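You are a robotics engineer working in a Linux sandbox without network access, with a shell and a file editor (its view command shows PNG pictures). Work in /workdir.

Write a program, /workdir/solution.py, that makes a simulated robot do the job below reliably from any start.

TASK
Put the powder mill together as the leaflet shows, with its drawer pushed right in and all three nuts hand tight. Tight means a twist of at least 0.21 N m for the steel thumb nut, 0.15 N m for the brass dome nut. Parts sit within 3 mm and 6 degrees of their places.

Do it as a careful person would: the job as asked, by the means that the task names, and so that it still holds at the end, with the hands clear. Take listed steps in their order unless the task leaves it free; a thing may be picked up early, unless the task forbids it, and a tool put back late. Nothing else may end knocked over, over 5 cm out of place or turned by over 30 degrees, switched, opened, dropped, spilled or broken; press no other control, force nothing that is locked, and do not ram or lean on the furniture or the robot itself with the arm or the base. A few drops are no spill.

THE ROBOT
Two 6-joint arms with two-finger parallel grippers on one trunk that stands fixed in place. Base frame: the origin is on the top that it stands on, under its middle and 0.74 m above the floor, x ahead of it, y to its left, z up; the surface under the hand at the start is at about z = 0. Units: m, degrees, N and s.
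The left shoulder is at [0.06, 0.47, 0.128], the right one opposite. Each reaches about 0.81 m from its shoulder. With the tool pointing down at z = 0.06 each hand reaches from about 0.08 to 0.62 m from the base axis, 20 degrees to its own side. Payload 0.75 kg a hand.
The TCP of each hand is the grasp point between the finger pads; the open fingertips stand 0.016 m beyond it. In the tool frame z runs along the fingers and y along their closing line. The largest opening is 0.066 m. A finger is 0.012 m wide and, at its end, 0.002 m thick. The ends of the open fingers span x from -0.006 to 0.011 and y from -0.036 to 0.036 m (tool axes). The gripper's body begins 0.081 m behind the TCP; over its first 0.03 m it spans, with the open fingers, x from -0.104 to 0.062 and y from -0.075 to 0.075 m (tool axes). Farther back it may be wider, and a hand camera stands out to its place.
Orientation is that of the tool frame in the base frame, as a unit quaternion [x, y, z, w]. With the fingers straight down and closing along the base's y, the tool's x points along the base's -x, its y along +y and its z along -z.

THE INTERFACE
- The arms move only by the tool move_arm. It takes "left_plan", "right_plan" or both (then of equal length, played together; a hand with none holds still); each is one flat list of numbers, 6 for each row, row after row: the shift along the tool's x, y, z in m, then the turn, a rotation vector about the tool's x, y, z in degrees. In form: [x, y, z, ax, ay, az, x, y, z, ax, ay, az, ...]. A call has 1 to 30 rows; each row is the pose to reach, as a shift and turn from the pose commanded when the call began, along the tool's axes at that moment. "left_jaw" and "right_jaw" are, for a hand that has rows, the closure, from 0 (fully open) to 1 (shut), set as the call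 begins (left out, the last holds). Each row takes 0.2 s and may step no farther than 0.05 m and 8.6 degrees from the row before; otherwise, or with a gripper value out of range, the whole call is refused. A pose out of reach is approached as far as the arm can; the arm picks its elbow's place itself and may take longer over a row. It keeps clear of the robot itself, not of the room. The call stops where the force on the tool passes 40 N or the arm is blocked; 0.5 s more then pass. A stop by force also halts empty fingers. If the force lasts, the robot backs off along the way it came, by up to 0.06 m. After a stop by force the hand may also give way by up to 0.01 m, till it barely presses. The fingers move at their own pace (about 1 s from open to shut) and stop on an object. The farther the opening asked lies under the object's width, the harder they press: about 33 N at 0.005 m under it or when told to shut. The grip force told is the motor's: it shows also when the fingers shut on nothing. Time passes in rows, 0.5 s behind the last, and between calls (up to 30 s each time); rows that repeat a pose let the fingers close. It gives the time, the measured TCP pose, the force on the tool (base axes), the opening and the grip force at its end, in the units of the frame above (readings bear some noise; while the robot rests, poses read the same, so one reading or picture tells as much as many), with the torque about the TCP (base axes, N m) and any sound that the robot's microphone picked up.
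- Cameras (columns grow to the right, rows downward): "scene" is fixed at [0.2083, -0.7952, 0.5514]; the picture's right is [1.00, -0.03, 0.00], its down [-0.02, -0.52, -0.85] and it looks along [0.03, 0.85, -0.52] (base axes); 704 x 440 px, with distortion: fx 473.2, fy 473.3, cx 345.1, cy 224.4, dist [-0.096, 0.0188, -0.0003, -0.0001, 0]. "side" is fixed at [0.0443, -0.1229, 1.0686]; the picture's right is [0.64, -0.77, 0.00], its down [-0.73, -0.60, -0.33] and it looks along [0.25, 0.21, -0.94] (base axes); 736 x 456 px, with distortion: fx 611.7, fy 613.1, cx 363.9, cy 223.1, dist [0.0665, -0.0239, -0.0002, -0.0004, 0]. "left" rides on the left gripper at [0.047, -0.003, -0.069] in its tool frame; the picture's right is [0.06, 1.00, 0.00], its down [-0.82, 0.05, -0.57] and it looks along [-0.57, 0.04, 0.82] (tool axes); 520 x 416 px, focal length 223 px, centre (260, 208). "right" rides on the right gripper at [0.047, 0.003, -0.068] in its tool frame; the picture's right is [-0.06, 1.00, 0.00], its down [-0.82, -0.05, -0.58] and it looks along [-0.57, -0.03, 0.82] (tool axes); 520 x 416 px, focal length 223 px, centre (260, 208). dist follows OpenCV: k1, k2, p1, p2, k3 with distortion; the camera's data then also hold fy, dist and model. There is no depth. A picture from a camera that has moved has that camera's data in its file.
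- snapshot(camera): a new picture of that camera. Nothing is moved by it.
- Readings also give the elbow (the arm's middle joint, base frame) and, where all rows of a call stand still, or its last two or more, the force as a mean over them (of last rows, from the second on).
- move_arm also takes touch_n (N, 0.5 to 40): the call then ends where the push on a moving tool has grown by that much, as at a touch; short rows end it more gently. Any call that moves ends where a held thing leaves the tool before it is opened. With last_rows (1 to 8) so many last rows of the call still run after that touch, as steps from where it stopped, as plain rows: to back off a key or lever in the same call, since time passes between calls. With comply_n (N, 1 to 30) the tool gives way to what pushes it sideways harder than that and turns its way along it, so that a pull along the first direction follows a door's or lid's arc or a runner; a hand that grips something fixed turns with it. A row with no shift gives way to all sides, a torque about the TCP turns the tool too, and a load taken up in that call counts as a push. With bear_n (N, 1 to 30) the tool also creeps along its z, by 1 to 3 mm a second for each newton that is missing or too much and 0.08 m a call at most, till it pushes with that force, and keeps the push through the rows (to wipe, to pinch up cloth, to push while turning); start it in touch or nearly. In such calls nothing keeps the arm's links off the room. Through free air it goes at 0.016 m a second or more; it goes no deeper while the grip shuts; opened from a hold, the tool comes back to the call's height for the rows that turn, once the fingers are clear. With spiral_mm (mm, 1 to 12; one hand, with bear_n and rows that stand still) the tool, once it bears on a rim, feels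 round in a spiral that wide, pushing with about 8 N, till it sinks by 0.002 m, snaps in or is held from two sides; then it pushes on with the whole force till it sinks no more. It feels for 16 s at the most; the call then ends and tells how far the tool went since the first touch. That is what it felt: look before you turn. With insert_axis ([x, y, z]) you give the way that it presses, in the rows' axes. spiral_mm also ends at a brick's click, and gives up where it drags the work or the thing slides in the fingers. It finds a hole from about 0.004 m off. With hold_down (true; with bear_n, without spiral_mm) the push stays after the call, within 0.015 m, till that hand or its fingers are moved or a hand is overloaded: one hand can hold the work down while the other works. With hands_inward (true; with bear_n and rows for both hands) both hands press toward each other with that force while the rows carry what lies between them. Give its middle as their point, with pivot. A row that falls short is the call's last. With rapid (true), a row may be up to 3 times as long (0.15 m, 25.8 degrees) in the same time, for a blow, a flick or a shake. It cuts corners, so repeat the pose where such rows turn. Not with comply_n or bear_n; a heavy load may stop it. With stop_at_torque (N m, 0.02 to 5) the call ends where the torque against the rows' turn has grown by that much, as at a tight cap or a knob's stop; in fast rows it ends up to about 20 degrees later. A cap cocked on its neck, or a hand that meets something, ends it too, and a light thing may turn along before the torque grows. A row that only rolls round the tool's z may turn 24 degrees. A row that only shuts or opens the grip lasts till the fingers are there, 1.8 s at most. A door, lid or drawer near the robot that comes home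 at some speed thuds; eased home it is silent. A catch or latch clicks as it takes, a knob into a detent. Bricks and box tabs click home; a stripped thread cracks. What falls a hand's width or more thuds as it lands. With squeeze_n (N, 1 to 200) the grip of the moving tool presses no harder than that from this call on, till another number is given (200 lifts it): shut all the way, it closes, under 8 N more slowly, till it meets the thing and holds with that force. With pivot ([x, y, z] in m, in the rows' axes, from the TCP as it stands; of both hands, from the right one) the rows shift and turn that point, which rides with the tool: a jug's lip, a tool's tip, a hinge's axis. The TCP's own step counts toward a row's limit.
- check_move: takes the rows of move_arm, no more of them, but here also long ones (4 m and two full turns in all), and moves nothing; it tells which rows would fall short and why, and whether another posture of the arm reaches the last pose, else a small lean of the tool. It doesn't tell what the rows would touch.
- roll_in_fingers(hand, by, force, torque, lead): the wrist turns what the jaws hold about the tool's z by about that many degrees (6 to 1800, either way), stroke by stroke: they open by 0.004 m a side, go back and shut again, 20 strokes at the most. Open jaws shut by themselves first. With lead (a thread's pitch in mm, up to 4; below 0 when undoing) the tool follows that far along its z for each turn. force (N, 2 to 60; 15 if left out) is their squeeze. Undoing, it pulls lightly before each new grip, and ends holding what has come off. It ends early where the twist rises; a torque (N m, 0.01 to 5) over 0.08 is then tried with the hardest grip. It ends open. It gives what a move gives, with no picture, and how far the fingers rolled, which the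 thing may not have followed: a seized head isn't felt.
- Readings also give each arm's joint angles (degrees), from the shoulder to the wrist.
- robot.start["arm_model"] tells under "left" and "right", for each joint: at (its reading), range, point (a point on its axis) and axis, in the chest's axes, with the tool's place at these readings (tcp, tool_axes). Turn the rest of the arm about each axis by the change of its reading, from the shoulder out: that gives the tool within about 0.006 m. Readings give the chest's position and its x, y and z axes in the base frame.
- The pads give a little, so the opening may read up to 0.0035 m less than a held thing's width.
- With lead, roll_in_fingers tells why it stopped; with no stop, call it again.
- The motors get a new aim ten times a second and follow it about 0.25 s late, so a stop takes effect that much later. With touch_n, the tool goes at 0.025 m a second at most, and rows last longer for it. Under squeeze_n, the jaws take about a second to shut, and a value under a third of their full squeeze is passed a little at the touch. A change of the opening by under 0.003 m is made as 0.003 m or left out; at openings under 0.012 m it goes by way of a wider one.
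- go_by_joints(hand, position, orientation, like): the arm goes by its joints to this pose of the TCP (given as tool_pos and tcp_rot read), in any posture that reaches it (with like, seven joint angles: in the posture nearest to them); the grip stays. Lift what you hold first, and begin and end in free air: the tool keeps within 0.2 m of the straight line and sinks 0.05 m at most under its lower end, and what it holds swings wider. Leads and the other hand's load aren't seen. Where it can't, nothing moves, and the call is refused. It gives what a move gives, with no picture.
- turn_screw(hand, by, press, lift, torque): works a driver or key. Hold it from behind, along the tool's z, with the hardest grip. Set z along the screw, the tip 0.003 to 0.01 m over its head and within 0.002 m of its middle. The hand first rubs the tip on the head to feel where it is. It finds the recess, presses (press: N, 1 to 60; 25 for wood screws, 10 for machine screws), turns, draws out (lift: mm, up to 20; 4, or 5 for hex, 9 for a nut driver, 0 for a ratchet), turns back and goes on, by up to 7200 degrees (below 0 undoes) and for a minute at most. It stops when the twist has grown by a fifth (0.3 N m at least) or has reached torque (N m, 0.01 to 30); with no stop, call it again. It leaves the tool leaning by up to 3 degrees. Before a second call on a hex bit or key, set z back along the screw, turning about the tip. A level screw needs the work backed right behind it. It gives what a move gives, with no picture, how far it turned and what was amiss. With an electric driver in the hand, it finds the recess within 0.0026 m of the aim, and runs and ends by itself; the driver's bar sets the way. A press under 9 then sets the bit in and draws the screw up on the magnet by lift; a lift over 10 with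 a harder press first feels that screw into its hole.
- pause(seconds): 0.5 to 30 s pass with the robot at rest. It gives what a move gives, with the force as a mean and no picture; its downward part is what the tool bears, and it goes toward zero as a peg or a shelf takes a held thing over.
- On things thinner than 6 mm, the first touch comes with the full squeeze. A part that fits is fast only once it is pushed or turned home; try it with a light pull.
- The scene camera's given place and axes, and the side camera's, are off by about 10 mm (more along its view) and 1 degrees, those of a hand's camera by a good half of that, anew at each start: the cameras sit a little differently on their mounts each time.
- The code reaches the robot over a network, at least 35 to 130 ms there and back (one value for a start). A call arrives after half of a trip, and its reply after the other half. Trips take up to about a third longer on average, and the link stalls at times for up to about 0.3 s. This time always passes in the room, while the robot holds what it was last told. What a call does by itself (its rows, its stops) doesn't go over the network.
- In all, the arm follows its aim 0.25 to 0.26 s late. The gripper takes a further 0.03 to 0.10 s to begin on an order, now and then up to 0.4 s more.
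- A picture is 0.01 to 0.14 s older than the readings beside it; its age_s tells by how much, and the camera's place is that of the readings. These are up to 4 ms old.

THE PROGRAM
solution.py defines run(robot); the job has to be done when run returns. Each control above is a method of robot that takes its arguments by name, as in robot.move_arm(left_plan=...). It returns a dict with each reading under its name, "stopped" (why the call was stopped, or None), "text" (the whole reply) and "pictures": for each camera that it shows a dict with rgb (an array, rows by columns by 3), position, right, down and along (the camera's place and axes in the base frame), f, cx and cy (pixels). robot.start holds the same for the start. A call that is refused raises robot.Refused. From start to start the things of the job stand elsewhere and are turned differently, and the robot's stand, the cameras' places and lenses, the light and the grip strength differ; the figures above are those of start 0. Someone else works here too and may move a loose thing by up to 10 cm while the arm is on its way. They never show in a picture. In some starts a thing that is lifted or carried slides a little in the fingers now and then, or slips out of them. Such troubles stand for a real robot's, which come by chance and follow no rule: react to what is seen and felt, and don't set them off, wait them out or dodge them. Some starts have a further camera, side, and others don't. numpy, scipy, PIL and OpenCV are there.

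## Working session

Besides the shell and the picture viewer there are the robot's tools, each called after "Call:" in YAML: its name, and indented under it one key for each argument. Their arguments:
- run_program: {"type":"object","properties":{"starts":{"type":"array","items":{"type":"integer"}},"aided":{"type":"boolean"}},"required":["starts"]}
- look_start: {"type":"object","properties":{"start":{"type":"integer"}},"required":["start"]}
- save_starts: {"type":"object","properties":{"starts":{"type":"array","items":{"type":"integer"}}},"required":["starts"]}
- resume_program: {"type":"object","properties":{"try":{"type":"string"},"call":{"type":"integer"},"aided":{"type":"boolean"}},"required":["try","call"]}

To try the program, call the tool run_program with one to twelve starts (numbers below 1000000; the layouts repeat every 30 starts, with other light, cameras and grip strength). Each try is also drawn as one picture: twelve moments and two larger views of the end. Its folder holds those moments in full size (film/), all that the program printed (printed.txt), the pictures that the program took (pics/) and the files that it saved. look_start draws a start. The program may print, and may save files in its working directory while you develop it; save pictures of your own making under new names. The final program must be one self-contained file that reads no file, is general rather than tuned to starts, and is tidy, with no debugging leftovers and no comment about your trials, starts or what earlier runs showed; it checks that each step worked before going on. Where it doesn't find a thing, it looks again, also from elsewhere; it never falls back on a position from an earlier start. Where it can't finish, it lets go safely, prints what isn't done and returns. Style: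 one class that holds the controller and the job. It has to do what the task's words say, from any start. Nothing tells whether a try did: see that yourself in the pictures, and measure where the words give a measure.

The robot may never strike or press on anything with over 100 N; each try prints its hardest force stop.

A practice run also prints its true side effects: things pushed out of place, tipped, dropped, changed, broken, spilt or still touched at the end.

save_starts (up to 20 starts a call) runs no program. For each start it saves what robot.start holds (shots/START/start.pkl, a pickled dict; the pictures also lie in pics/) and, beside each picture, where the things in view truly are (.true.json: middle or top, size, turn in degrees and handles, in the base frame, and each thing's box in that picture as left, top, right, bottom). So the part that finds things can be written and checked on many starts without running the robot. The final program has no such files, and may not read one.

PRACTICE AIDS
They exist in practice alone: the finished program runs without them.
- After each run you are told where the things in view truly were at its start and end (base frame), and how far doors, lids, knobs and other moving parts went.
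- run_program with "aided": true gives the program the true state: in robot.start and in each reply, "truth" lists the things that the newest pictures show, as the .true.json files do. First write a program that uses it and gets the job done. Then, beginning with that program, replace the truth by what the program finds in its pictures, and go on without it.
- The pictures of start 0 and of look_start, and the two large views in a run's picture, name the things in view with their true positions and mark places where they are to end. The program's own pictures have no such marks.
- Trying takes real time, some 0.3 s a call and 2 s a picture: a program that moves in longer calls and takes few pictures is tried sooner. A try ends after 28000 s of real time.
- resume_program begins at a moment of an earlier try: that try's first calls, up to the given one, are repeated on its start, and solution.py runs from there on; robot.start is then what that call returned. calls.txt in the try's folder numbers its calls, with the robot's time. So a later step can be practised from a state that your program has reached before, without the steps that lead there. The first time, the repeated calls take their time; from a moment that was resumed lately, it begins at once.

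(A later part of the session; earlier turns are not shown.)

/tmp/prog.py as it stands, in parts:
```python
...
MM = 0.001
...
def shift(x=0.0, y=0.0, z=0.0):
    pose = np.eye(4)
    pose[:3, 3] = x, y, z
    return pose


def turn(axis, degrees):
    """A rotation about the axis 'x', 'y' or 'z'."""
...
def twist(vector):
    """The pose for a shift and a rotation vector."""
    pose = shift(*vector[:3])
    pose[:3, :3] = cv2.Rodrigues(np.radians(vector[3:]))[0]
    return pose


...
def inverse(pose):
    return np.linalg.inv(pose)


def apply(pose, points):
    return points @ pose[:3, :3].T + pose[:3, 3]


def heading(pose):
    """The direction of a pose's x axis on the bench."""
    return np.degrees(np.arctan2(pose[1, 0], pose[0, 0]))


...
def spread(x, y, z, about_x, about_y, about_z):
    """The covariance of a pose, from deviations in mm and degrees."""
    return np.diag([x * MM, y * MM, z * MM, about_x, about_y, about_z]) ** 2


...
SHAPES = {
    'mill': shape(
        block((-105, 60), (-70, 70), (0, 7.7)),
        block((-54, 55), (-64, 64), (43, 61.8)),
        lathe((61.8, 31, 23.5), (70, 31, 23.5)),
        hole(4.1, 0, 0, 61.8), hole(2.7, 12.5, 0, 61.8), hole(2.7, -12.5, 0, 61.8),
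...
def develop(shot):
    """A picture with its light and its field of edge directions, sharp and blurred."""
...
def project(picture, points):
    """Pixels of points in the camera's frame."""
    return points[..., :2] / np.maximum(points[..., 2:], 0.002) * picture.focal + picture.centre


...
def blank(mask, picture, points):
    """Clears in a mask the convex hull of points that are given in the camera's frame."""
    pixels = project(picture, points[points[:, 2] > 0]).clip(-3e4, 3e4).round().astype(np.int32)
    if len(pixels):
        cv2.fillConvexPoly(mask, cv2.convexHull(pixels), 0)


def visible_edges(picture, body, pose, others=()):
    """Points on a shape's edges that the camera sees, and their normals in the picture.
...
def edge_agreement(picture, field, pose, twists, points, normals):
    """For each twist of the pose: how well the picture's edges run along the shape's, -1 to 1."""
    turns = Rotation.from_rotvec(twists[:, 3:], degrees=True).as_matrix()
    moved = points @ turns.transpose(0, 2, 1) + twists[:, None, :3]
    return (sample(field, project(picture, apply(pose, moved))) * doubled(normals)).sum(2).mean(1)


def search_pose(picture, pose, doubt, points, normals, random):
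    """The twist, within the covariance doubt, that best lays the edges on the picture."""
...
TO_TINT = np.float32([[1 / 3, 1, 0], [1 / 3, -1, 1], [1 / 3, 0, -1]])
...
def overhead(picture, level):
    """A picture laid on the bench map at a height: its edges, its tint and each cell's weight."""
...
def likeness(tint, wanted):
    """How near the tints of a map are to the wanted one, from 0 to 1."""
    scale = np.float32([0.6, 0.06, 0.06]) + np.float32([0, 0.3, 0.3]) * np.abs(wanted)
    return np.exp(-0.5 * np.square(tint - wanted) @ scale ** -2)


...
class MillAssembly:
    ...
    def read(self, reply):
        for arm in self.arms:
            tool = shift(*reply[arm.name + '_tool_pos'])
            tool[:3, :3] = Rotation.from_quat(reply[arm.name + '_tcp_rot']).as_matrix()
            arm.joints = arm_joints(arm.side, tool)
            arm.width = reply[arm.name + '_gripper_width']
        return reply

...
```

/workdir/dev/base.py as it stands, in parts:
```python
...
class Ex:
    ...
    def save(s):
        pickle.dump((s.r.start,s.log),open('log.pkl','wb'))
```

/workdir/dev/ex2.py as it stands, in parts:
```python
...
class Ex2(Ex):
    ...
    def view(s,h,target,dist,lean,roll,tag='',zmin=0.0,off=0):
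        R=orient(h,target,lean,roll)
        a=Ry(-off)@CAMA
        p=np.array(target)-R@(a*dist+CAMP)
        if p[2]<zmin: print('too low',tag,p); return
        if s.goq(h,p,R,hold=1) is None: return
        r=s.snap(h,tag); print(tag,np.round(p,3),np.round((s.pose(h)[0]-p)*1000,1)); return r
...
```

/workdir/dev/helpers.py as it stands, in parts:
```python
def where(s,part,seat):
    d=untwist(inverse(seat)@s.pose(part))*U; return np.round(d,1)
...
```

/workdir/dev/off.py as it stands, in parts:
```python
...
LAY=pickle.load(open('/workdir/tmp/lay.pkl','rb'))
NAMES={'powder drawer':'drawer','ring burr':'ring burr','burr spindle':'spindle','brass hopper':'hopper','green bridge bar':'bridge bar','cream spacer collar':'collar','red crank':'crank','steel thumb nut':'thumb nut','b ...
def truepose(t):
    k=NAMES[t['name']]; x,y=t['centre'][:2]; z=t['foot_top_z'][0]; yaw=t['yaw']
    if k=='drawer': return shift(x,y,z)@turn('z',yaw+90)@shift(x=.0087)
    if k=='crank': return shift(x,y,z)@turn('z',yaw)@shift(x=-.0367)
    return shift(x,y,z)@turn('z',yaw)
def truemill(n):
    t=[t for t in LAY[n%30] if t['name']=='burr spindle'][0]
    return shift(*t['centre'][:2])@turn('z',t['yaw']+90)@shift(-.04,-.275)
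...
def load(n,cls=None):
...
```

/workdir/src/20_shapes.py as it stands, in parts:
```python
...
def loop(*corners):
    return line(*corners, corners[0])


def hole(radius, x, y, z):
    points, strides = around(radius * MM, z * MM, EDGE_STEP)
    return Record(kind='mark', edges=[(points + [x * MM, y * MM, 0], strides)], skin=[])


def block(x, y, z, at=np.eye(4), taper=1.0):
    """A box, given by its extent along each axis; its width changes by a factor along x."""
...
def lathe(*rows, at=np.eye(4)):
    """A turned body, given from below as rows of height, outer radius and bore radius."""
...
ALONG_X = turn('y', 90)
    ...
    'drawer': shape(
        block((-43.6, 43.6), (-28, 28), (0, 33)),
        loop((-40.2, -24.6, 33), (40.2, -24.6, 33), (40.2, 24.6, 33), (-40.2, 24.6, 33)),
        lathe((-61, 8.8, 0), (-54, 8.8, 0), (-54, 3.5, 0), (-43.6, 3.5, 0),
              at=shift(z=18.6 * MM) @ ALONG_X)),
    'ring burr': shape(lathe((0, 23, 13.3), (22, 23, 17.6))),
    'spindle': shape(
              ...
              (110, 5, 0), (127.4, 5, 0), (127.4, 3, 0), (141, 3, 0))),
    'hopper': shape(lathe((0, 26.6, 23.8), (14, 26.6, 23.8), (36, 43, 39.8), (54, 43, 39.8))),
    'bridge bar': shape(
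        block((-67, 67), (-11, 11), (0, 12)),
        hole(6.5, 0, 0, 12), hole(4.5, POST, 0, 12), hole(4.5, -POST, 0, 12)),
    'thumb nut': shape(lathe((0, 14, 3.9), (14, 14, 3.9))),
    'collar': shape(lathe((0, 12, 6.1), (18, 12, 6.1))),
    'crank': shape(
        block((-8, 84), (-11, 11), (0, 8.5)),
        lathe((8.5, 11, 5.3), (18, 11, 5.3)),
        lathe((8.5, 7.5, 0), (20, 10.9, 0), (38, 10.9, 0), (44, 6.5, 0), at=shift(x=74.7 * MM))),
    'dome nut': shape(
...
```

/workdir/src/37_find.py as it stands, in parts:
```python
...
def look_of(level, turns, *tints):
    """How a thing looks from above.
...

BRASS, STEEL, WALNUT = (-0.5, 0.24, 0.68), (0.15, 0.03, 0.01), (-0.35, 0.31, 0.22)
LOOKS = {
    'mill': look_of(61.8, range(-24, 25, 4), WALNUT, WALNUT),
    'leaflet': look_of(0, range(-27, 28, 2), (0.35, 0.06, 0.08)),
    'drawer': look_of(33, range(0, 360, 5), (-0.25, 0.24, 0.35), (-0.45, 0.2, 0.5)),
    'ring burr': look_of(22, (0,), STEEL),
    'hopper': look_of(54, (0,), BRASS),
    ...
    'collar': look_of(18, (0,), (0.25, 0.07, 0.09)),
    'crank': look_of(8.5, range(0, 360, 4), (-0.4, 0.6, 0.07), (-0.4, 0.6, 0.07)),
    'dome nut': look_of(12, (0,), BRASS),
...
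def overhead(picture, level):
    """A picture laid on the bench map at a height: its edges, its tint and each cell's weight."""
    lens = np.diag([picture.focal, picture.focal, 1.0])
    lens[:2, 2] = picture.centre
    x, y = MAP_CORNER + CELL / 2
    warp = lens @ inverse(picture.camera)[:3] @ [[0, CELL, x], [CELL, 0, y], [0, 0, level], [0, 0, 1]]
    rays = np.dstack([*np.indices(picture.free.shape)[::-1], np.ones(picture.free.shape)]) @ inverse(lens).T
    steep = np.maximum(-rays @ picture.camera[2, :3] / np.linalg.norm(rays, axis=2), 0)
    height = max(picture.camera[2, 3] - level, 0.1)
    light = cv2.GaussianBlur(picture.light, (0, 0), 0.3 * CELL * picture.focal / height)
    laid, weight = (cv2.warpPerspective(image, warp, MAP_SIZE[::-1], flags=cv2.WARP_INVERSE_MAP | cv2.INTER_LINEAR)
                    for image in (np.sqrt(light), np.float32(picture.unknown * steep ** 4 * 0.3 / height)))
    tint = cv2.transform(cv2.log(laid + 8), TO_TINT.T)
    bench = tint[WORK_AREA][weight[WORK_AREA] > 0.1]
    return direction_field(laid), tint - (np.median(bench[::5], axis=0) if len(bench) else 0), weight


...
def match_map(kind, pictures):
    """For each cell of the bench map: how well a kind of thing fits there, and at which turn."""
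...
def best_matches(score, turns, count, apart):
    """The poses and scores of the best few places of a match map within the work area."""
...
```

```bash
cd /workdir/dev; for f in t3 t4 t5 t6 t7 t8; do echo "## $f"; cat $f.py; done; ls ../runs
```

```text
## t3
def where(s,part,seat):
    d=untwist(inverse(seat)@s.pose(part))*U; return np.round(d,1)
def bring(s,name,seats,clear,entry,through=(),leans=LEANS):
    part=s.things[name]
    plan=s.plan_move(part,seats(),clear+.004,leans,through); print(name,plan.arm.name,round(plan.cost,1),plan.lean,plan.turn,plan.seat)
    arm=plan.arm
    assert s.pick(part,plan); s.slide(arm,shift(z=.035)@s.pose(arm)); s.check_load(arm); s.truth(part.kind); print('   est',s.pose(part)[:3,3]*1000,tilt(s.pose(part)))
    seat=lambda:seats()[plan.seat]
    s.travel(arm,s.carry(arm,seat()@shift(z=clear))); s.check_load(arm)
    s.hover(arm,seat,entry+.004); s.truth(part.kind); print(where(s,part,seat()))
    return arm,part,seat
def finish(s,arm,part,seat,doubt,rise=.03):
    s.check_load(arm); s.truth(part.kind); print(where(s,part,seat()))
    s.release(arm,rise); s.attach(part,s.things['mill'],seat(),doubt); s.fit(part,s.look(arm)); s.truth(part.kind); print(where(s,part,seat()))
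    s.checkpoint(part.name.replace(' ',''))
def millseats(s,z,turns=ANY_TURN,x=0,y=0): return lambda:[s.pose(s.things['mill'])@shift(x,y,z)@turn('z',t) for t in turns]
## t4
def where(s,part,seat):
    d=untwist(inverse(seat)@s.pose(part))*U; return np.round(d,1)
def bring(s,name,seats,clear,entry,through=(),leans=LEANS):
    part=s.things[name]
    plan=s.plan_move(part,seats(),clear+.004,leans,through); print(name,plan.arm.name,round(plan.cost,1),plan.lean,plan.turn,plan.seat)
    arm=plan.arm
    assert s.pick(part,plan); s.slide(arm,shift(z=.035)@s.pose(arm)); s.fit(part,s.look(arm)); s.truth(part.kind); print('   est',s.pose(part)[:3,3]*1000,tilt(s.pose(part)))
    seat=lambda:seats()[plan.seat]
    s.travel(arm,s.carry(arm,seat()@shift(z=clear))); s.fit(part,s.look(arm))
    s.hover(arm,seat,entry+.004); s.truth(part.kind); print(where(s,part,seat()))
    return arm,part,seat
def finish(s,arm,part,seat,doubt,rise=.03):
    s.fit(part,s.look(arm)); s.truth(part.kind); print(where(s,part,seat()))
    s.release(arm,rise,parent=s.things['mill']); s.loosen(part,doubt); s.fit(part,s.look(arm)); s.truth(part.kind); print(where(s,part,seat()))
    s.checkpoint(part.name.replace(' ',''))
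def millseats(s,z,turns=ANY_TURN,x=0,y=0): return lambda:[s.pose(s.things['mill'])@shift(x,y,z)@turn('z',t) for t in turns]
def job(s):
    arm,part,seat=bring(s,'spindle',millseats(s,.049),.045,.013,['ring burr'])
    s.hover(arm,seat,.016); s.truth('spindle'); print(where(s,part,seat()))
    s.checkpoint('spindlehover')
    s.sink(arm,seat())
    finish(s,arm,part,seat,spread(.5,.5,2,2,2,0),.045)
    arm,part,seat=bring(s,'hopper',millseats(s,.070),.13,.014)
    s.checkpoint('hopperhover')
    s.sink(arm,seat())
    finish(s,arm,part,seat,spread(1,1,2,1,1,0))
def run(robot): guarded(Dev(robot),job)
## t5
def where(s,part,seat):
    d=untwist(inverse(seat)@s.pose(part))*U; return np.round(d,1)
def bring(s,name,seats,clear,entry,through=(),leans=LEANS):
    part=s.things[name]
    plan=s.plan_move(part,seats(),clear+.004,leans,through); print(name,plan.arm.name,round(plan.cost,1),plan.lean,plan.turn,plan.seat)
    arm=plan.arm
    assert s.pick(part,plan); s.slide(arm,shift(z=.035)@s.pose(arm)); s.check_load(arm); s.truth(part.kind); print('   est',s.pose(part)[:3,3]*1000,tilt(s.pose(part)))
    seat=lambda:seats()[plan.seat]
    s.travel(arm,s.carry(arm,seat()@shift(z=clear))); s.check_load(arm)
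    s.hover(arm,seat,entry+.004); s.truth(part.kind); print(where(s,part,seat()))
    return arm,part,seat
def finish(s,arm,part,seat,doubt,rise=.03):
    s.check_load(arm); s.truth(part.kind); print(where(s,part,seat()))
    s.release(arm,rise); s.attach(part,s.things['mill'],seat(),doubt); s.fit(part,s.look(arm)); s.truth(part.kind); print(where(s,part,seat()))
    s.checkpoint(part.name.replace(' ',''))
def millseats(s,z,turns=ANY_TURN,x=0,y=0): return lambda:[s.pose(s.things['mill'])@shift(x,y,z)@turn('z',t) for t in turns]
def job(s):
    mill=s.things['mill']; M=s.pose(mill)
    s.attach(s.things['spindle'],mill,M@shift(z=.050)@turn('z',59),spread(.3,.3,0,1,1,0)); s.attach(s.things['hopper'],mill,M@shift(z=.070),spread(.6,.6,0,0,0,0))
    p=s.look(s.arms[0]); s.fit(s.things['spindle'],p); s.fit(s.things['hopper'],p)
    arm,part,seat=bring(s,'bridge bar',millseats(s,.1325,(90,270)),.066,.058,['spindle'])
    s.loosen(s.things['spindle'],spread(0,0,0,.5,.5,0)); s.fit(s.things['spindle'],s.pic); print('spindle top',apply(inverse(s.pose(mill))@s.pose(s.things['spindle']),np.array([0,0,.141]))*1000)
    s.checkpoint('barhover0')
    s.hover(arm,seat,.05); s.hover(arm,seat,.033);  s.truth('bridge bar'); print(where(s,part,seat()))
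    s.checkpoint('barhover')
    s.sink(arm,seat())
    finish(s,arm,part,seat,spread(.6,.6,1,.5,.5,.5),.06)
    arm,part,seat=bring(s,'thumb nut 1',millseats(s,.1445,y=-.052),.03,.012,leans=(0,))
    s.checkpoint('nuthover')
    s.sink(arm,seat())
    s.check_load(arm); s.truth('thumb nut')
    s.checkpoint('nuton')
def run(robot): guarded(Dev(robot),job)
## t6
def where(s,part,seat):
    d=untwist(inverse(seat)@s.pose(part))*U; return np.round(d,1)
def bring(s,name,seats,clear,entry,through=(),leans=LEANS):
    part=s.things[name]
    plan=s.plan_move(part,seats(),clear+.004,leans,through); print(name,plan.arm.name,round(plan.cost,1),plan.lean,plan.turn,plan.seat)
    arm=plan.arm
    assert s.pick(part,plan); s.slide(arm,shift(z=.035)@s.pose(arm)); s.check_load(arm); s.truth(part.kind); print('   est',s.pose(part)[:3,3]*1000,tilt(s.pose(part)))
    seat=lambda:seats()[plan.seat]
    s.travel(arm,s.carry(arm,seat()@shift(z=clear))); s.check_load(arm)
    s.hover(arm,seat,entry+.004); s.truth(part.kind); print(where(s,part,seat()))
    return arm,part,seat
def finish(s,arm,part,seat,doubt,rise=.03):
    s.check_load(arm); s.truth(part.kind); print(where(s,part,seat()))
    s.release(arm,rise); s.attach(part,s.things['mill'],seat(),doubt); s.fit(part,s.look(arm)); s.truth(part.kind); print(where(s,part,seat()))
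    s.checkpoint(part.name.replace(' ',''))
def millseats(s,z,turns=ANY_TURN,x=0,y=0): return lambda:[s.pose(s.things['mill'])@shift(x,y,z)@turn('z',t) for t in turns]
def roll(s,arm,**k):
    r=s.robot.roll_in_fingers(hand=arm.name,**k); s.read(r); print(r['text'][-0:][:0],'t',r['t'],'tcp',np.round(apply(inverse(s.pose(s.things['mill'])),s.pose(arm)[:3,3])*1000,1),'q',arm.joints,'w',arm.width,r[arm.name+'_moment']); arm.aim=arm.joints; return r
## t7
def where(s,part,seat):
    d=untwist(inverse(seat)@s.pose(part))*U; return np.round(d,1)
def bring(s,name,seats,clear,entry,through=(),leans=LEANS):
    part=s.things[name]
    plan=s.plan_move(part,seats(),clear+.004,leans,through); print(name,plan.arm.name,round(plan.cost,1),plan.lean,plan.turn,plan.seat)
    arm=plan.arm
    assert s.pick(part,plan); s.slide(arm,shift(z=.035)@s.pose(arm)); s.check_load(arm); s.truth(part.kind); print('   est',s.pose(part)[:3,3]*1000,tilt(s.pose(part)))
    seat=lambda:seats()[plan.seat]
    s.travel(arm,s.carry(arm,seat()@shift(z=clear))); s.check_load(arm)
    s.hover(arm,seat,entry+.004); s.truth(part.kind); print(where(s,part,seat()))
    return arm,part,seat
def finish(s,arm,part,seat,doubt,rise=.03):
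    s.check_load(arm); s.truth(part.kind); print(where(s,part,seat()))
    s.release(arm,rise); s.attach(part,s.things['mill'],seat(),doubt); s.fit(part,s.look(arm)); s.truth(part.kind); print(where(s,part,seat()))
    s.checkpoint(part.name.replace(' ',''))
def millseats(s,z,turns=ANY_TURN,x=0,y=0): return lambda:[s.pose(s.things['mill'])@shift(x,y,z)@turn('z',t) for t in turns]
def roll(s,arm,**k):
    r=s.robot.roll_in_fingers(hand=arm.name,**k); s.read(r); print(r['text'][-0:][:0],'t',r['t'],'tcp',np.round(apply(inverse(s.pose(s.things['mill'])),s.pose(arm)[:3,3])*1000,1),'q',arm.joints,'w',arm.width,r[arm.name+'_moment']); arm.aim=arm.joints; return r
def job(s):
    arm=s.arms[1]; mill=s.things['mill']; s.release(arm,.04); s.regain_aim(arm)
    s.attach(s.things['thumb nut 2'],mill,s.pose(mill)@shift(0,-.052,.142),FIXED)
    sp=s.things['spindle']; s.attach(sp,mill,s.pose(mill)@shift(z=.05)@turn('z',59),spread(.2,.2,0,.3,.3,0))
    arm,part,seat=bring(s,'collar',millseats(s,.142),.057,.049,['spindle'])
    s.hover(arm,seat,.04)
    s.sink(arm,seat())
    finish(s,arm,part,seat,spread(.6,.6,1,.5,.5,0),.055)
    s.truth('spindle')
    arm,part,seat=bring(s,'crank',millseats(s,.160,[59+60*k for k in range(6)]),.04,.031,['spindle'])
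    s.hover(arm,seat,.022)
    s.checkpoint('crankhover')
    s.sink(arm,seat()); s.check_load(arm); s.truth('crank'); s.truth('spindle')
    s.checkpoint('cranksunk')
def run(robot): guarded(Dev(robot),job)
## t8
exec(open('/workdir/dev/helpers.py').read())
def tr(s,name):
    return [(t['foot_top_z'][0],round(t['yaw'],1),t['tilt']) for t in s.robot.truth if t['name']==name]
def twistof(s,arm): return float(np.dot(s.robot.last[arm.name+'_moment'],s.pose(arm)[:3,2]))
def show(s,arm,tag):
    print(tag,'t',s.robot.last['t'],'tcp',np.round(apply(inverse(s.pose(s.things['mill'])),s.pose(arm)[:3,3])*1000,1),'roll %.1f lag %.2f'%(arm.joints[5],(arm.aim-arm.joints)[5]),'w',arm.width,'tw %.2f'%twistof(s,arm),tr(s,'brass dome nut'),tr(s,'red crank'),tr(s,'burr spindle'))
def job(s):
    arm=s.arms[0]; mill=s.things['mill']; crank=s.things['crank']
    s.release(arm,.05,mill); s.fit(crank,s.look(arm)); s.truth('crank')
    arm,part,seat=bring(s,'dome nut',millseats(s,.178),.03,.014,['spindle'],leans=(0,))
    s.checkpoint('domehover')
    s.sink(arm,seat()); s.check_load(arm); show(s,arm,'on')
    s.checkpoint('domeon')
    for k in range(9):
        s.roll(arm,160-arm.joints[5],stop_at_torque=0.1); st=s.robot.last['stopped']; s.look(arm); show(s,arm,'turn')
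        s.checkpoint(f'stroke{k}')
        if st: break
        s.set_jaws(arm,.034); s.roll(arm,-160-arm.joints[5]); 
        z=tr(s,'brass dome nut')[0][0]
        g=s.pose(arm); g[:3,3]=apply(s.pose(s.things['mill']),np.array([0,0,z+.0175])); s.settle(arm,g); s.set_jaws(arm,0); show(s,arm,'regrip')
def run(robot): guarded(Dev(robot),job)
003_start2
004_start2
005_start2
006_start2
007_start2
008_start2
009_start2
010_start2
011_start2
012_start2
013_start2
014_start2
015_start2
016_start2
017_start2
018_start2
019_start2
020_start2
021_start2
022_start120
022_start135
023_start123
023_start129
023_start130
023_start132
023_start138
023_start140
023_start141
023_start142
023_start143
023_start144
023_start148
023_start149
```

View /workdir/start0/pics/000_scene.png

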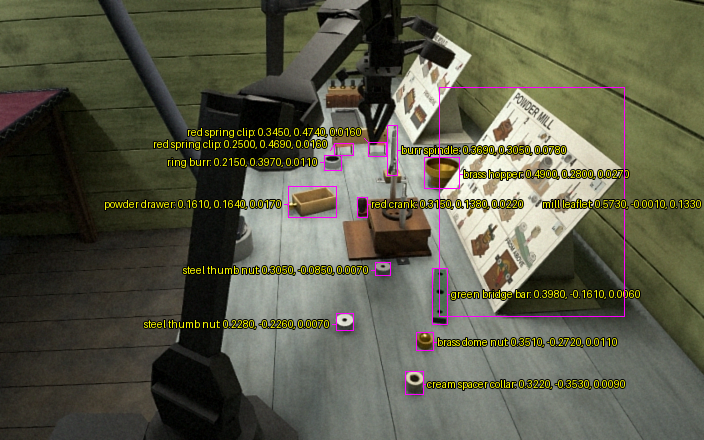

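View /workdir/start0/pics/000_side.png

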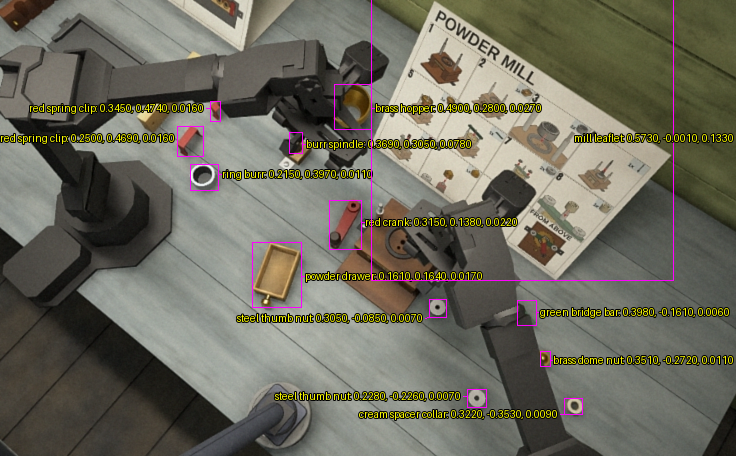

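```bash
cd /workdir; python - <<'E'
import re
p='src/20_shapes.py'; s=open(p).read()
s=s.replace("""        block((-8, 84), (-11, 11), (0, 8.5)),
        lathe((8.5, 11, 5.3), (18, 11, 5.3)),
        lathe((8.5, 7.5, 0), (20, 10.9, 0), (38, 10.9, 0), (44, 6.5, 0), at=shift(x=74.7 * MM))),""",
"""        block((-11.3, 82.8), (-13, 13), (0, 10), taper=0.62),
        lathe((10, 11.1, 4.9), (18, 11.1, 4.9)),
        lathe((10, 7.1, 0), (20, 10.7, 0), (37.4, 11.1, 0), (44, 7, 0), at=shift(x=75.3 * MM))),""")
s=s.replace("lathe((0, 23, 13.3), (22, 23, 17.6))","lathe((0, 23, 13.2), (22, 22.4, 17.9))")
s=s.replace("lathe((0, 14, 3.9), (14, 14, 3.9))","lathe((0, 13.8, 4.3), (14, 13.8, 4.3))")
s=s.replace("lathe((0, 12, 6.1), (18, 12, 6.1))","lathe((0, 12, 6.2), (18, 12, 6.2))")
s=s.replace("lathe((0, 26.6, 23.8), (14, 26.6, 23.8),","lathe((0, 27, 23.7), (14, 27, 23.7),")
s=s.replace("hole(6.5, 0, 0, 12)","hole(6.7, 0, 0, 12)")
s=s.replace("""        block((-43.6, 43.6), (-28, 28), (0, 33)),
        loop((-40.2, -24.6, 33), (40.2, -24.6, 33), (40.2, 24.6, 33), (-40.2, 24.6, 33)),
        lathe((-61, 8.8, 0), (-54, 8.8, 0), (-54, 3.5, 0), (-43.6, 3.5, 0),
              at=shift(z=18.6 * MM) @ ALONG_X)),""","""        block((-43.6, 43.6), (-27.7, 27.7), (0, 33)),
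        loop((-40.5, -24.5, 33), (40.5, -24.5, 33), (40.5, 24.5, 33), (-40.5, 24.5, 33)),
        lathe((-60.6, 8.7, 0), (-54, 8.7, 0), (-54, 3.5, 0), (-43.6, 3.5, 0),
              at=shift(z=18.8 * MM) @ ALONG_X)),""")
open(p,'w').write(s)
p='src/37_find.py'; s=open(p).read()
s=s.replace("look_of(8.5, range(0, 360, 4)","look_of(10, range(0, 360, 4)")
open(p,'w').write(s)
E
cd dev; cat lib.py | head -40; cat > sv2.py <<'E'
from off import *
D=pickle.load(open('/workdir/tmp/cal0.pkl','rb'))
ims=[]
for n in list(D)[:14]:
    pics=[]
    for r in D[n]:
        p=develop(dict(rgb=r[0],f=r[2],cx=r[3][0]+.5,cy=r[3][1]+.5)); p.camera=r[4]; p.unknown=r[1].copy(); pics.append(p)
    T=truemill(n)@shift(.04,.275)
    # best view of the stand
    best=max(pics,key=lambda p:(lambda q:-np.linalg.norm(project(p,q)-p.centre)/200-q[2]*3 if q[2]>0 else -9)(apply(inverse(p.camera),T[:3,3])))
    u,v=project(best,apply(inverse(best.camera),T[:3,3])).astype(int)
    im=cv2.copyMakeBorder(best.rgb,60,60,60,60,0)[v+10:v+110,u+10:u+110]
    ims.append(cv2.resize(im,None,fx=2,fy=2,interpolation=cv2.INTER_CUBIC))
Image.fromarray(np.vstack([np.hstack(ims[:7]),np.hstack(ims[7:])])).save('/workdir/tmp/a.png')
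E
python sv2.py
```

```text
"""loads the library part of the program into this namespace"""
import glob as _g
for _f in sorted(_g.glob('/workdir/src/[123]*.py')): exec(compile(open(_f).read(),_f,'exec'))
import pickle, json, sys, time
from PIL import Image
np.set_printoptions(linewidth=200,suppress=True,precision=2)
def tile(ims,cols,out):
    h=max(i.shape[0] for i in ims);w=max(i.shape[1] for i in ims)
    M=np.zeros((h*((len(ims)+cols-1)//cols),w*cols,3),np.uint8)
    for k,i in enumerate(ims): M[(k//cols)*h:(k//cols)*h+i.shape[0],(k%cols)*w:(k%cols)*w+i.shape[1]]=i
    Image.fromarray(M).save(out)
def dots(im,uv,scale,col=(0,255,255),r=8):
    for u in uv: cv2.circle(im,tuple(((u+.5)*scale*16-8).round().astype(int)),r,col,-1,cv2.LINE_AA,4)
def toolpose(rep,h):
    M=shift(*rep[h+'_tool_pos']); M[:3,:3]=Rotation.from_quat(rep[h+'_tcp_rot']).as_matrix(); return M
```

View /workdir/tmp/a.png

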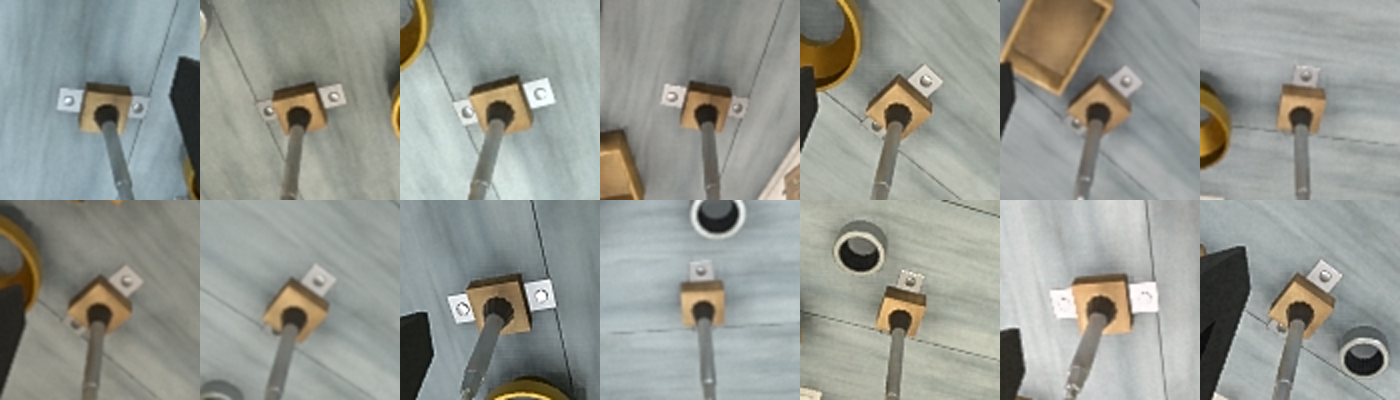

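```bash
cd /workdir; python - <<'E'
p='src/37_find.py'; s=open(p).read()
s=s.replace("picture.unknown","picture.free")
s=s.replace("""    'drawer': look_of(33, range(0, 360, 5), (-0.25, 0.24, 0.35), (-0.45, 0.2, 0.5)),""","""    'stand': look_of(20, range(-45, 45, 5), BEECH),
    'drawer': look_of(33, range(0, 360, 5), BEECH, (-0.45, 0.2, 0.5)),""")
s=s.replace("BRASS, STEEL, WALNUT = (-0.5, 0.24, 0.68), (0.15, 0.03, 0.01), (-0.35, 0.31, 0.22)","BRASS, STEEL = (-0.5, 0.24, 0.68), (0.15, 0.03, 0.01)\nWALNUT, BEECH = (-0.35, 0.31, 0.22), (-0.25, 0.24, 0.35)")
s+='''

def verify(kind, pose, doubt, pictures, random):
    """How well a shape's edges agree with the best views of a place, and the pose they suggest."""
    views = [(picture, inverse(picture.camera) @ pose) for picture in pictures]
    views = [(picture, seen, *visible_edges(picture, SHAPES[kind], seen)) for picture, seen in views]
    total, score, step = 10.0, 0.0, np.zeros(6)
    for picture, seen, points, normals in sorted(views, key=lambda view: -len(view[2]))[:4]:
        if len(points) >= 12:
            best = search_pose(picture, seen, doubt, points, normals, random)
            total += len(points)
            score += len(points) * edge_agreement(picture, picture.field, seen, best[None], points, normals)[0]
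            step += len(points) * best
    return score / total, pose @ twist(step / total)
'''
open(p,'w').write(s)
E
cd dev; cat > fd1.py <<'E'
from off import *
D=pickle.load(open('/workdir/tmp/cal0.pkl','rb'))
rnd=np.random.default_rng(0)
kinds=[k for k in LOOKS if k not in('mill',)]
for n in list(D)[int(sys.argv[1])::2]:
    pics=[]
    for r in D[n]:
        p=develop(dict(rgb=r[0],f=r[2],cx=r[3][0]+.5,cy=r[3][1]+.5)); p.camera=r[4]; p.free=r[1].copy(); pics.append(p)
    known=[('mill',truemill(n))]+[('leaflet',shift(*t['centre'][:2])@turn('z',t['yaw']+90)) for t in LAY[n%30] if 'leaflet' in t['name']]
    def cover(k,M):
        for p in pics:
            for so in SHAPES[k].solids: blank(p.free,p,apply(inverse(p.camera)@M,np.vstack(so.skin)[::3]))
    cover(*known[0])
    o=[]; t0=time.time()
    for k in kinds:
        sc,tu=match_map(k,pics)
        T=[truepose(t) for t in LAY[n%30] if NAMES.get(t['name'])==k]+[M for kk,M in known if kk==k]+([truemill(n)@shift(.04,.275)] if k=='stand' else [])
        r=[]; big=k=='leaflet'
        for P,v in best_matches(sc,tu,4 if big else len(T)+2,.1 if big else .02):
            db=spread(8,8,0,0,0,2) if big else spread(2.5,2.5,0,0,0,3*(len(LOOKS[k].turns)>1))
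            c=[verify(k,P@turn('z',f),db,pics,rnd) for f in ((0,180) if k=='drawer' else (0,))]
            a,P=max(c,key=lambda x:x[0])
            e=min(T,key=lambda M:np.linalg.norm((M-P)[:3,3])); d=np.linalg.norm((e-P)[:3,3])*1000; da=(heading(P)-heading(e)+180)%360-180
            near=[NAMES[t['name']][:2] for t in LAY[n%30] if t['name'] in NAMES and np.linalg.norm(np.array(t['centre'][:2])-P[:2,3])<.03]
            good=d<(90 if big else 9)
            r.append((good,v,a,d,(da+90)%180-90 if k=='bridge bar' else da*(len(LOOKS[k].turns)>1),''.join(near),min(x[0] for x in c)))
        bad=max([x for x in r if not x[0]],key=lambda x:x[1]*x[2])
        o.append(k[:2]+' '+' '.join(f'{x[1]*100:.0f}/{x[2]*100:.0f}[{x[3]:.0f},{x[4]:.0f}]' for x in r if x[0])+f' x{bad[5]}{bad[1]*100:.0f}/{bad[2]*100:.0f}')
        if big:
            for kk in known[1:]: cover(*kk)
    print(n,' | '.join(o),f'{time.time()-t0:.0f}s',flush=True)
E
export OMP_NUM_THREADS=1 OPENBLAS_NUM_THREADS=1; python fd1.py 0 > ../tmp/o0 & python fd1.py 1 > ../tmp/o1; wait; cat ../tmp/o0 ../tmp/o1
```

```text
120 le 48/55[17,-0] x38/42 | st 59/62[2,1] xdr50/49 | dr 64/76[2,0] xdr42/48 | ri 83/87[2,0] xth47/37 | ho 46/80[3,-0] xho28/49 | br 80/82[2,-0] xbr50/57 | th 91/79[1,-0] 85/75[1,0] xco54/67 | co 94/72[1,0] xth67/66 | cr 57/72[2,-0] x45/48 | do 68/83[1,-0] x29/37 26s
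140 le 40/64[22,3] x40/51 | st 54/67[1,1] xdr52/49 | dr 60/75[0,1] 34/54[8,-178] xdr37/39 | ri 82/84[2,-0] xth44/30 | ho 52/83[1,-0] xho24/47 | br 65/74[1,1] xbr38/47 | th 89/69[3,0] 52/68[2,-0] xco79/62 | co 68/66[1,-0] xth64/60 | cr 49/63[3,1] x37/44 | do 40/67[3,-0] xsp30/62 27s
148 le 51/53[7,-0] x40/28 | st 60/66[2,0] xdr49/47 | dr 74/80[2,1] xdr47/45 | ri 80/86[2,-0] xth45/35 | ho 54/87[2,0] xdr23/30 | br 68/81[3,1] xbr44/52 | th 86/75[2,0] 72/80[3,-0] xco50/68 | co 100/70[2,0] xth53/67 | cr 55/71[2,0] x41/53 | do 56/71[3,0] x31/40 27s
143 le 47/61[10,0] x34/35 | st 59/66[1,1] x49/48 | dr 70/77[2,-0] xdr43/49 | ri 76/80[1,-0] xth47/37 | ho 55/85[0,0] 20/60[5,0] xdr20/19 | br 74/75[1,-1] xbr47/50 | th 85/80[3,0] 73/74[3,-0] xco79/75 | co 89/80[2,0] xth63/63 | cr 50/64[3,-1] xcr40/36 | do 59/81[4,-0] x34/32 26s
141 le 41/50[17,-1] x30/28 | st 58/61[6,1] xdr51/47 | dr 74/81[3,0] xdr41/51 | ri 54/74[6,0] xth46/35 | ho 49/75[5,-0] xho24/32 | br 68/73[4,-0] xbr43/47 | th 85/75[4,0] 83/85[4,0] xco57/73 | co 89/77[3,0] xth71/63 | cr 53/70[3,0] x40/48 | do 58/76[4,-0] xsp28/63 22s
138 le 45/53[10,2] x39/26 | st 57/66[5,1] x56/48 | dr 68/78[7,1] xdr39/59 | ri 89/87[5,-0] xth46/38 | ho 49/76[2,0] xho25/41 | br 36/71[4,1] xbr27/42 | th 85/76[5,-0] 74/84[2,-0] xco63/73 | co 91/85[1,0] xth53/63 | cr 52/64[6,1] x40/39 | do 52/75[2,-0] xsp30/69 23s
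135 le 39/56[23,-1] x48/49 | st 58/64[2,0] x53/50 | dr 65/79[3,-1] xdr40/53 | ri 74/73[1,-0] xth39/28 | ho 49/83[2,-0] xdr19/27 | br 65/75[3,-0] xbr42/49 | th 82/67[3,0] 48/58[3,-0] xco44/59 | co 82/66[2,0] xth60/61 | cr 48/68[4,-0] xcr38/32 | do 52/72[3,0] x29/33 26s
142 le 47/52[10,-0] x39/33 | st 58/67[2,-1] xdr49/52 | dr 71/77[3,-0] xdr43/42 | ri 73/80[1,0] xth42/31 | ho 47/75[2,0] xho21/50 | br 57/68[2,0] xbr36/43 | th 84/76[1,-0] 73/68[3,-0] xco50/68 | co 97/73[2,-0] xth57/62 | cr 41/57[2,-1] x35/35 | do 48/69[3,0] xsp29/68 27s
129 le 49/59[15,-0] x39/36 | st 63/64[1,1] xdr46/53 | dr 69/71[3,0] xdr40/58 | ri 89/84[2,0] xth47/30 | ho 43/81[1,-0] xho19/38 | br 71/79[2,-0] xbr44/53 | th 92/76[3,-0] 89/74[2,0] xco52/69 | co 103/79[2,0] xth66/66 | cr 52/69[3,-0] x39/46 | do 60/73[2,-0] xsp29/71 27s
123 le 44/57[4,1] x37/33 | st 56/63[1,-1] xdr48/51 | dr 67/76[1,0] xdr40/52 | ri 85/84[2,-0] xth45/34 | ho 53/82[1,-0] 20/54[6,-0] xdr21/24 | br 47/64[4,-0] xbr36/39 | th 78/78[3,-0] 76/80[4,0] xco55/73 | co 96/75[3,0] xth57/67 | cr 55/70[3,-0] x41/54 | do 58/82[4,-0] xsp31/69 26s
149 le 50/46[6,0] 34/51[16,-1] x42/18 | st 57/68[1,-0] xdr51/48 | dr 63/79[1,0] xdr44/49 | ri 85/87[1,-0] xth50/38 | ho 53/76[1,-0] xho24/49 | br 67/68[2,-1] xbr43/43 | th 92/82[1,0] 76/62[0,-0] x45/38 | co 77/69[1,-0] xth71/67 | cr 34/60[3,0] x31/35 | do 54/71[3,0] x29/29 23s
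130 le 42/55[6,-1] x36/29 | st 60/68[5,-0] xdr46/40 | dr 66/78[5,-0] xdr39/45 | ri 83/88[5,-0] xth47/34 | ho 52/82[5,0] 21/39[8,0] xho21/39 | br 72/80[5,1] xbr45/53 | th 70/79[5,-0] 66/74[4,0] xco57/69 | co 97/76[6,0] xth48/60 | cr 47/66[5,-1] x40/39 | do 59/80[6,0] x33/38 25s
132 le 43/64[2,-0] x36/39 | st 62/70[1,1] xdr45/47 | dr 70/76[0,-0] 35/49[9,179] xdr43/42 | ri 76/78[2,0] xth45/34 | ho 48/85[1,0] 19/59[7,0] xdr22/22 | br 65/65[0,-0] xbr39/39 | th 86/80[1,0] 85/77[1,0] xco50/72 | co 100/79[1,-0] xth70/61 | cr 49/67[0,0] x34/49 | do 64/83[1,0] x32/36 25sTraceback (most recent call last):
  File "/workdir/dev/fd1.py", line 27, in <module>
    bad=max([x for x in r if not x[0]],key=lambda x:x[1]*x[2])
ValueError: max() iterable argument is empty
```

```bash
cd /workdir/dev; cat > cl0.py <<'E'
from off import *
D=pickle.load(open('/workdir/tmp/cal0.pkl','rb'))
ims=[]
for n in (120,135,142,149):
    pics=[]
    for r in D[n]:
        p=develop(dict(rgb=r[0],f=r[2],cx=r[3][0]+.5,cy=r[3][1]+.5)); p.camera=r[4]; p.free=r[1].copy(); pics.append(p)
    known=[('mill',truemill(n)),('stand',truemill(n)@shift(.04,.275)),('spindle',truemill(n)@shift(.04,.275,.0075))]+[('leaflet',shift(*t['centre'][:2])@turn('z',t['yaw']+90)) for t in LAY[n%30] if 'mill leaflet' in t['name']]+[(NAMES[t['name']],truepose(t)) for t in LAY[n%30] if t['name'] in NAMES]
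    for k,M in known:
        for p in pics:
            for so in SHAPES[k].solids: blank(p.free,p,apply(inverse(p.camera)@M,np.vstack(so.skin)[::3]))
    for p in pics: p.free=cv2.erode(p.free,np.ones((9,9),np.uint8))
    odd,total,col=0,1e-3,0
    for p in pics:
        f,t,w=overhead(p,.01); odd=odd+w*(1-likeness(t/1.6,np.zeros(3,np.float32))); total=total+w; col=col+w[...,None]*t
    col=np.exp((col/total[...,None])@inverse(TO_TINT))*130
    a=(odd/(total+.03))
    im=np.hstack([col.clip(0,255),np.dstack([a*255,a*255,np.maximum(a,a>.6)*255])*np.where(a[...,None]>.6,[1,0,0],1)]).astype(np.uint8)[40:440][::-1]
    ims.append(cv2.resize(im,None,fx=.75,fy=.75,interpolation=cv2.INTER_AREA))
Image.fromarray(np.vstack(ims)).save('/workdir/tmp/a.png')
E
python cl0.py
```

```text
(no output)
```

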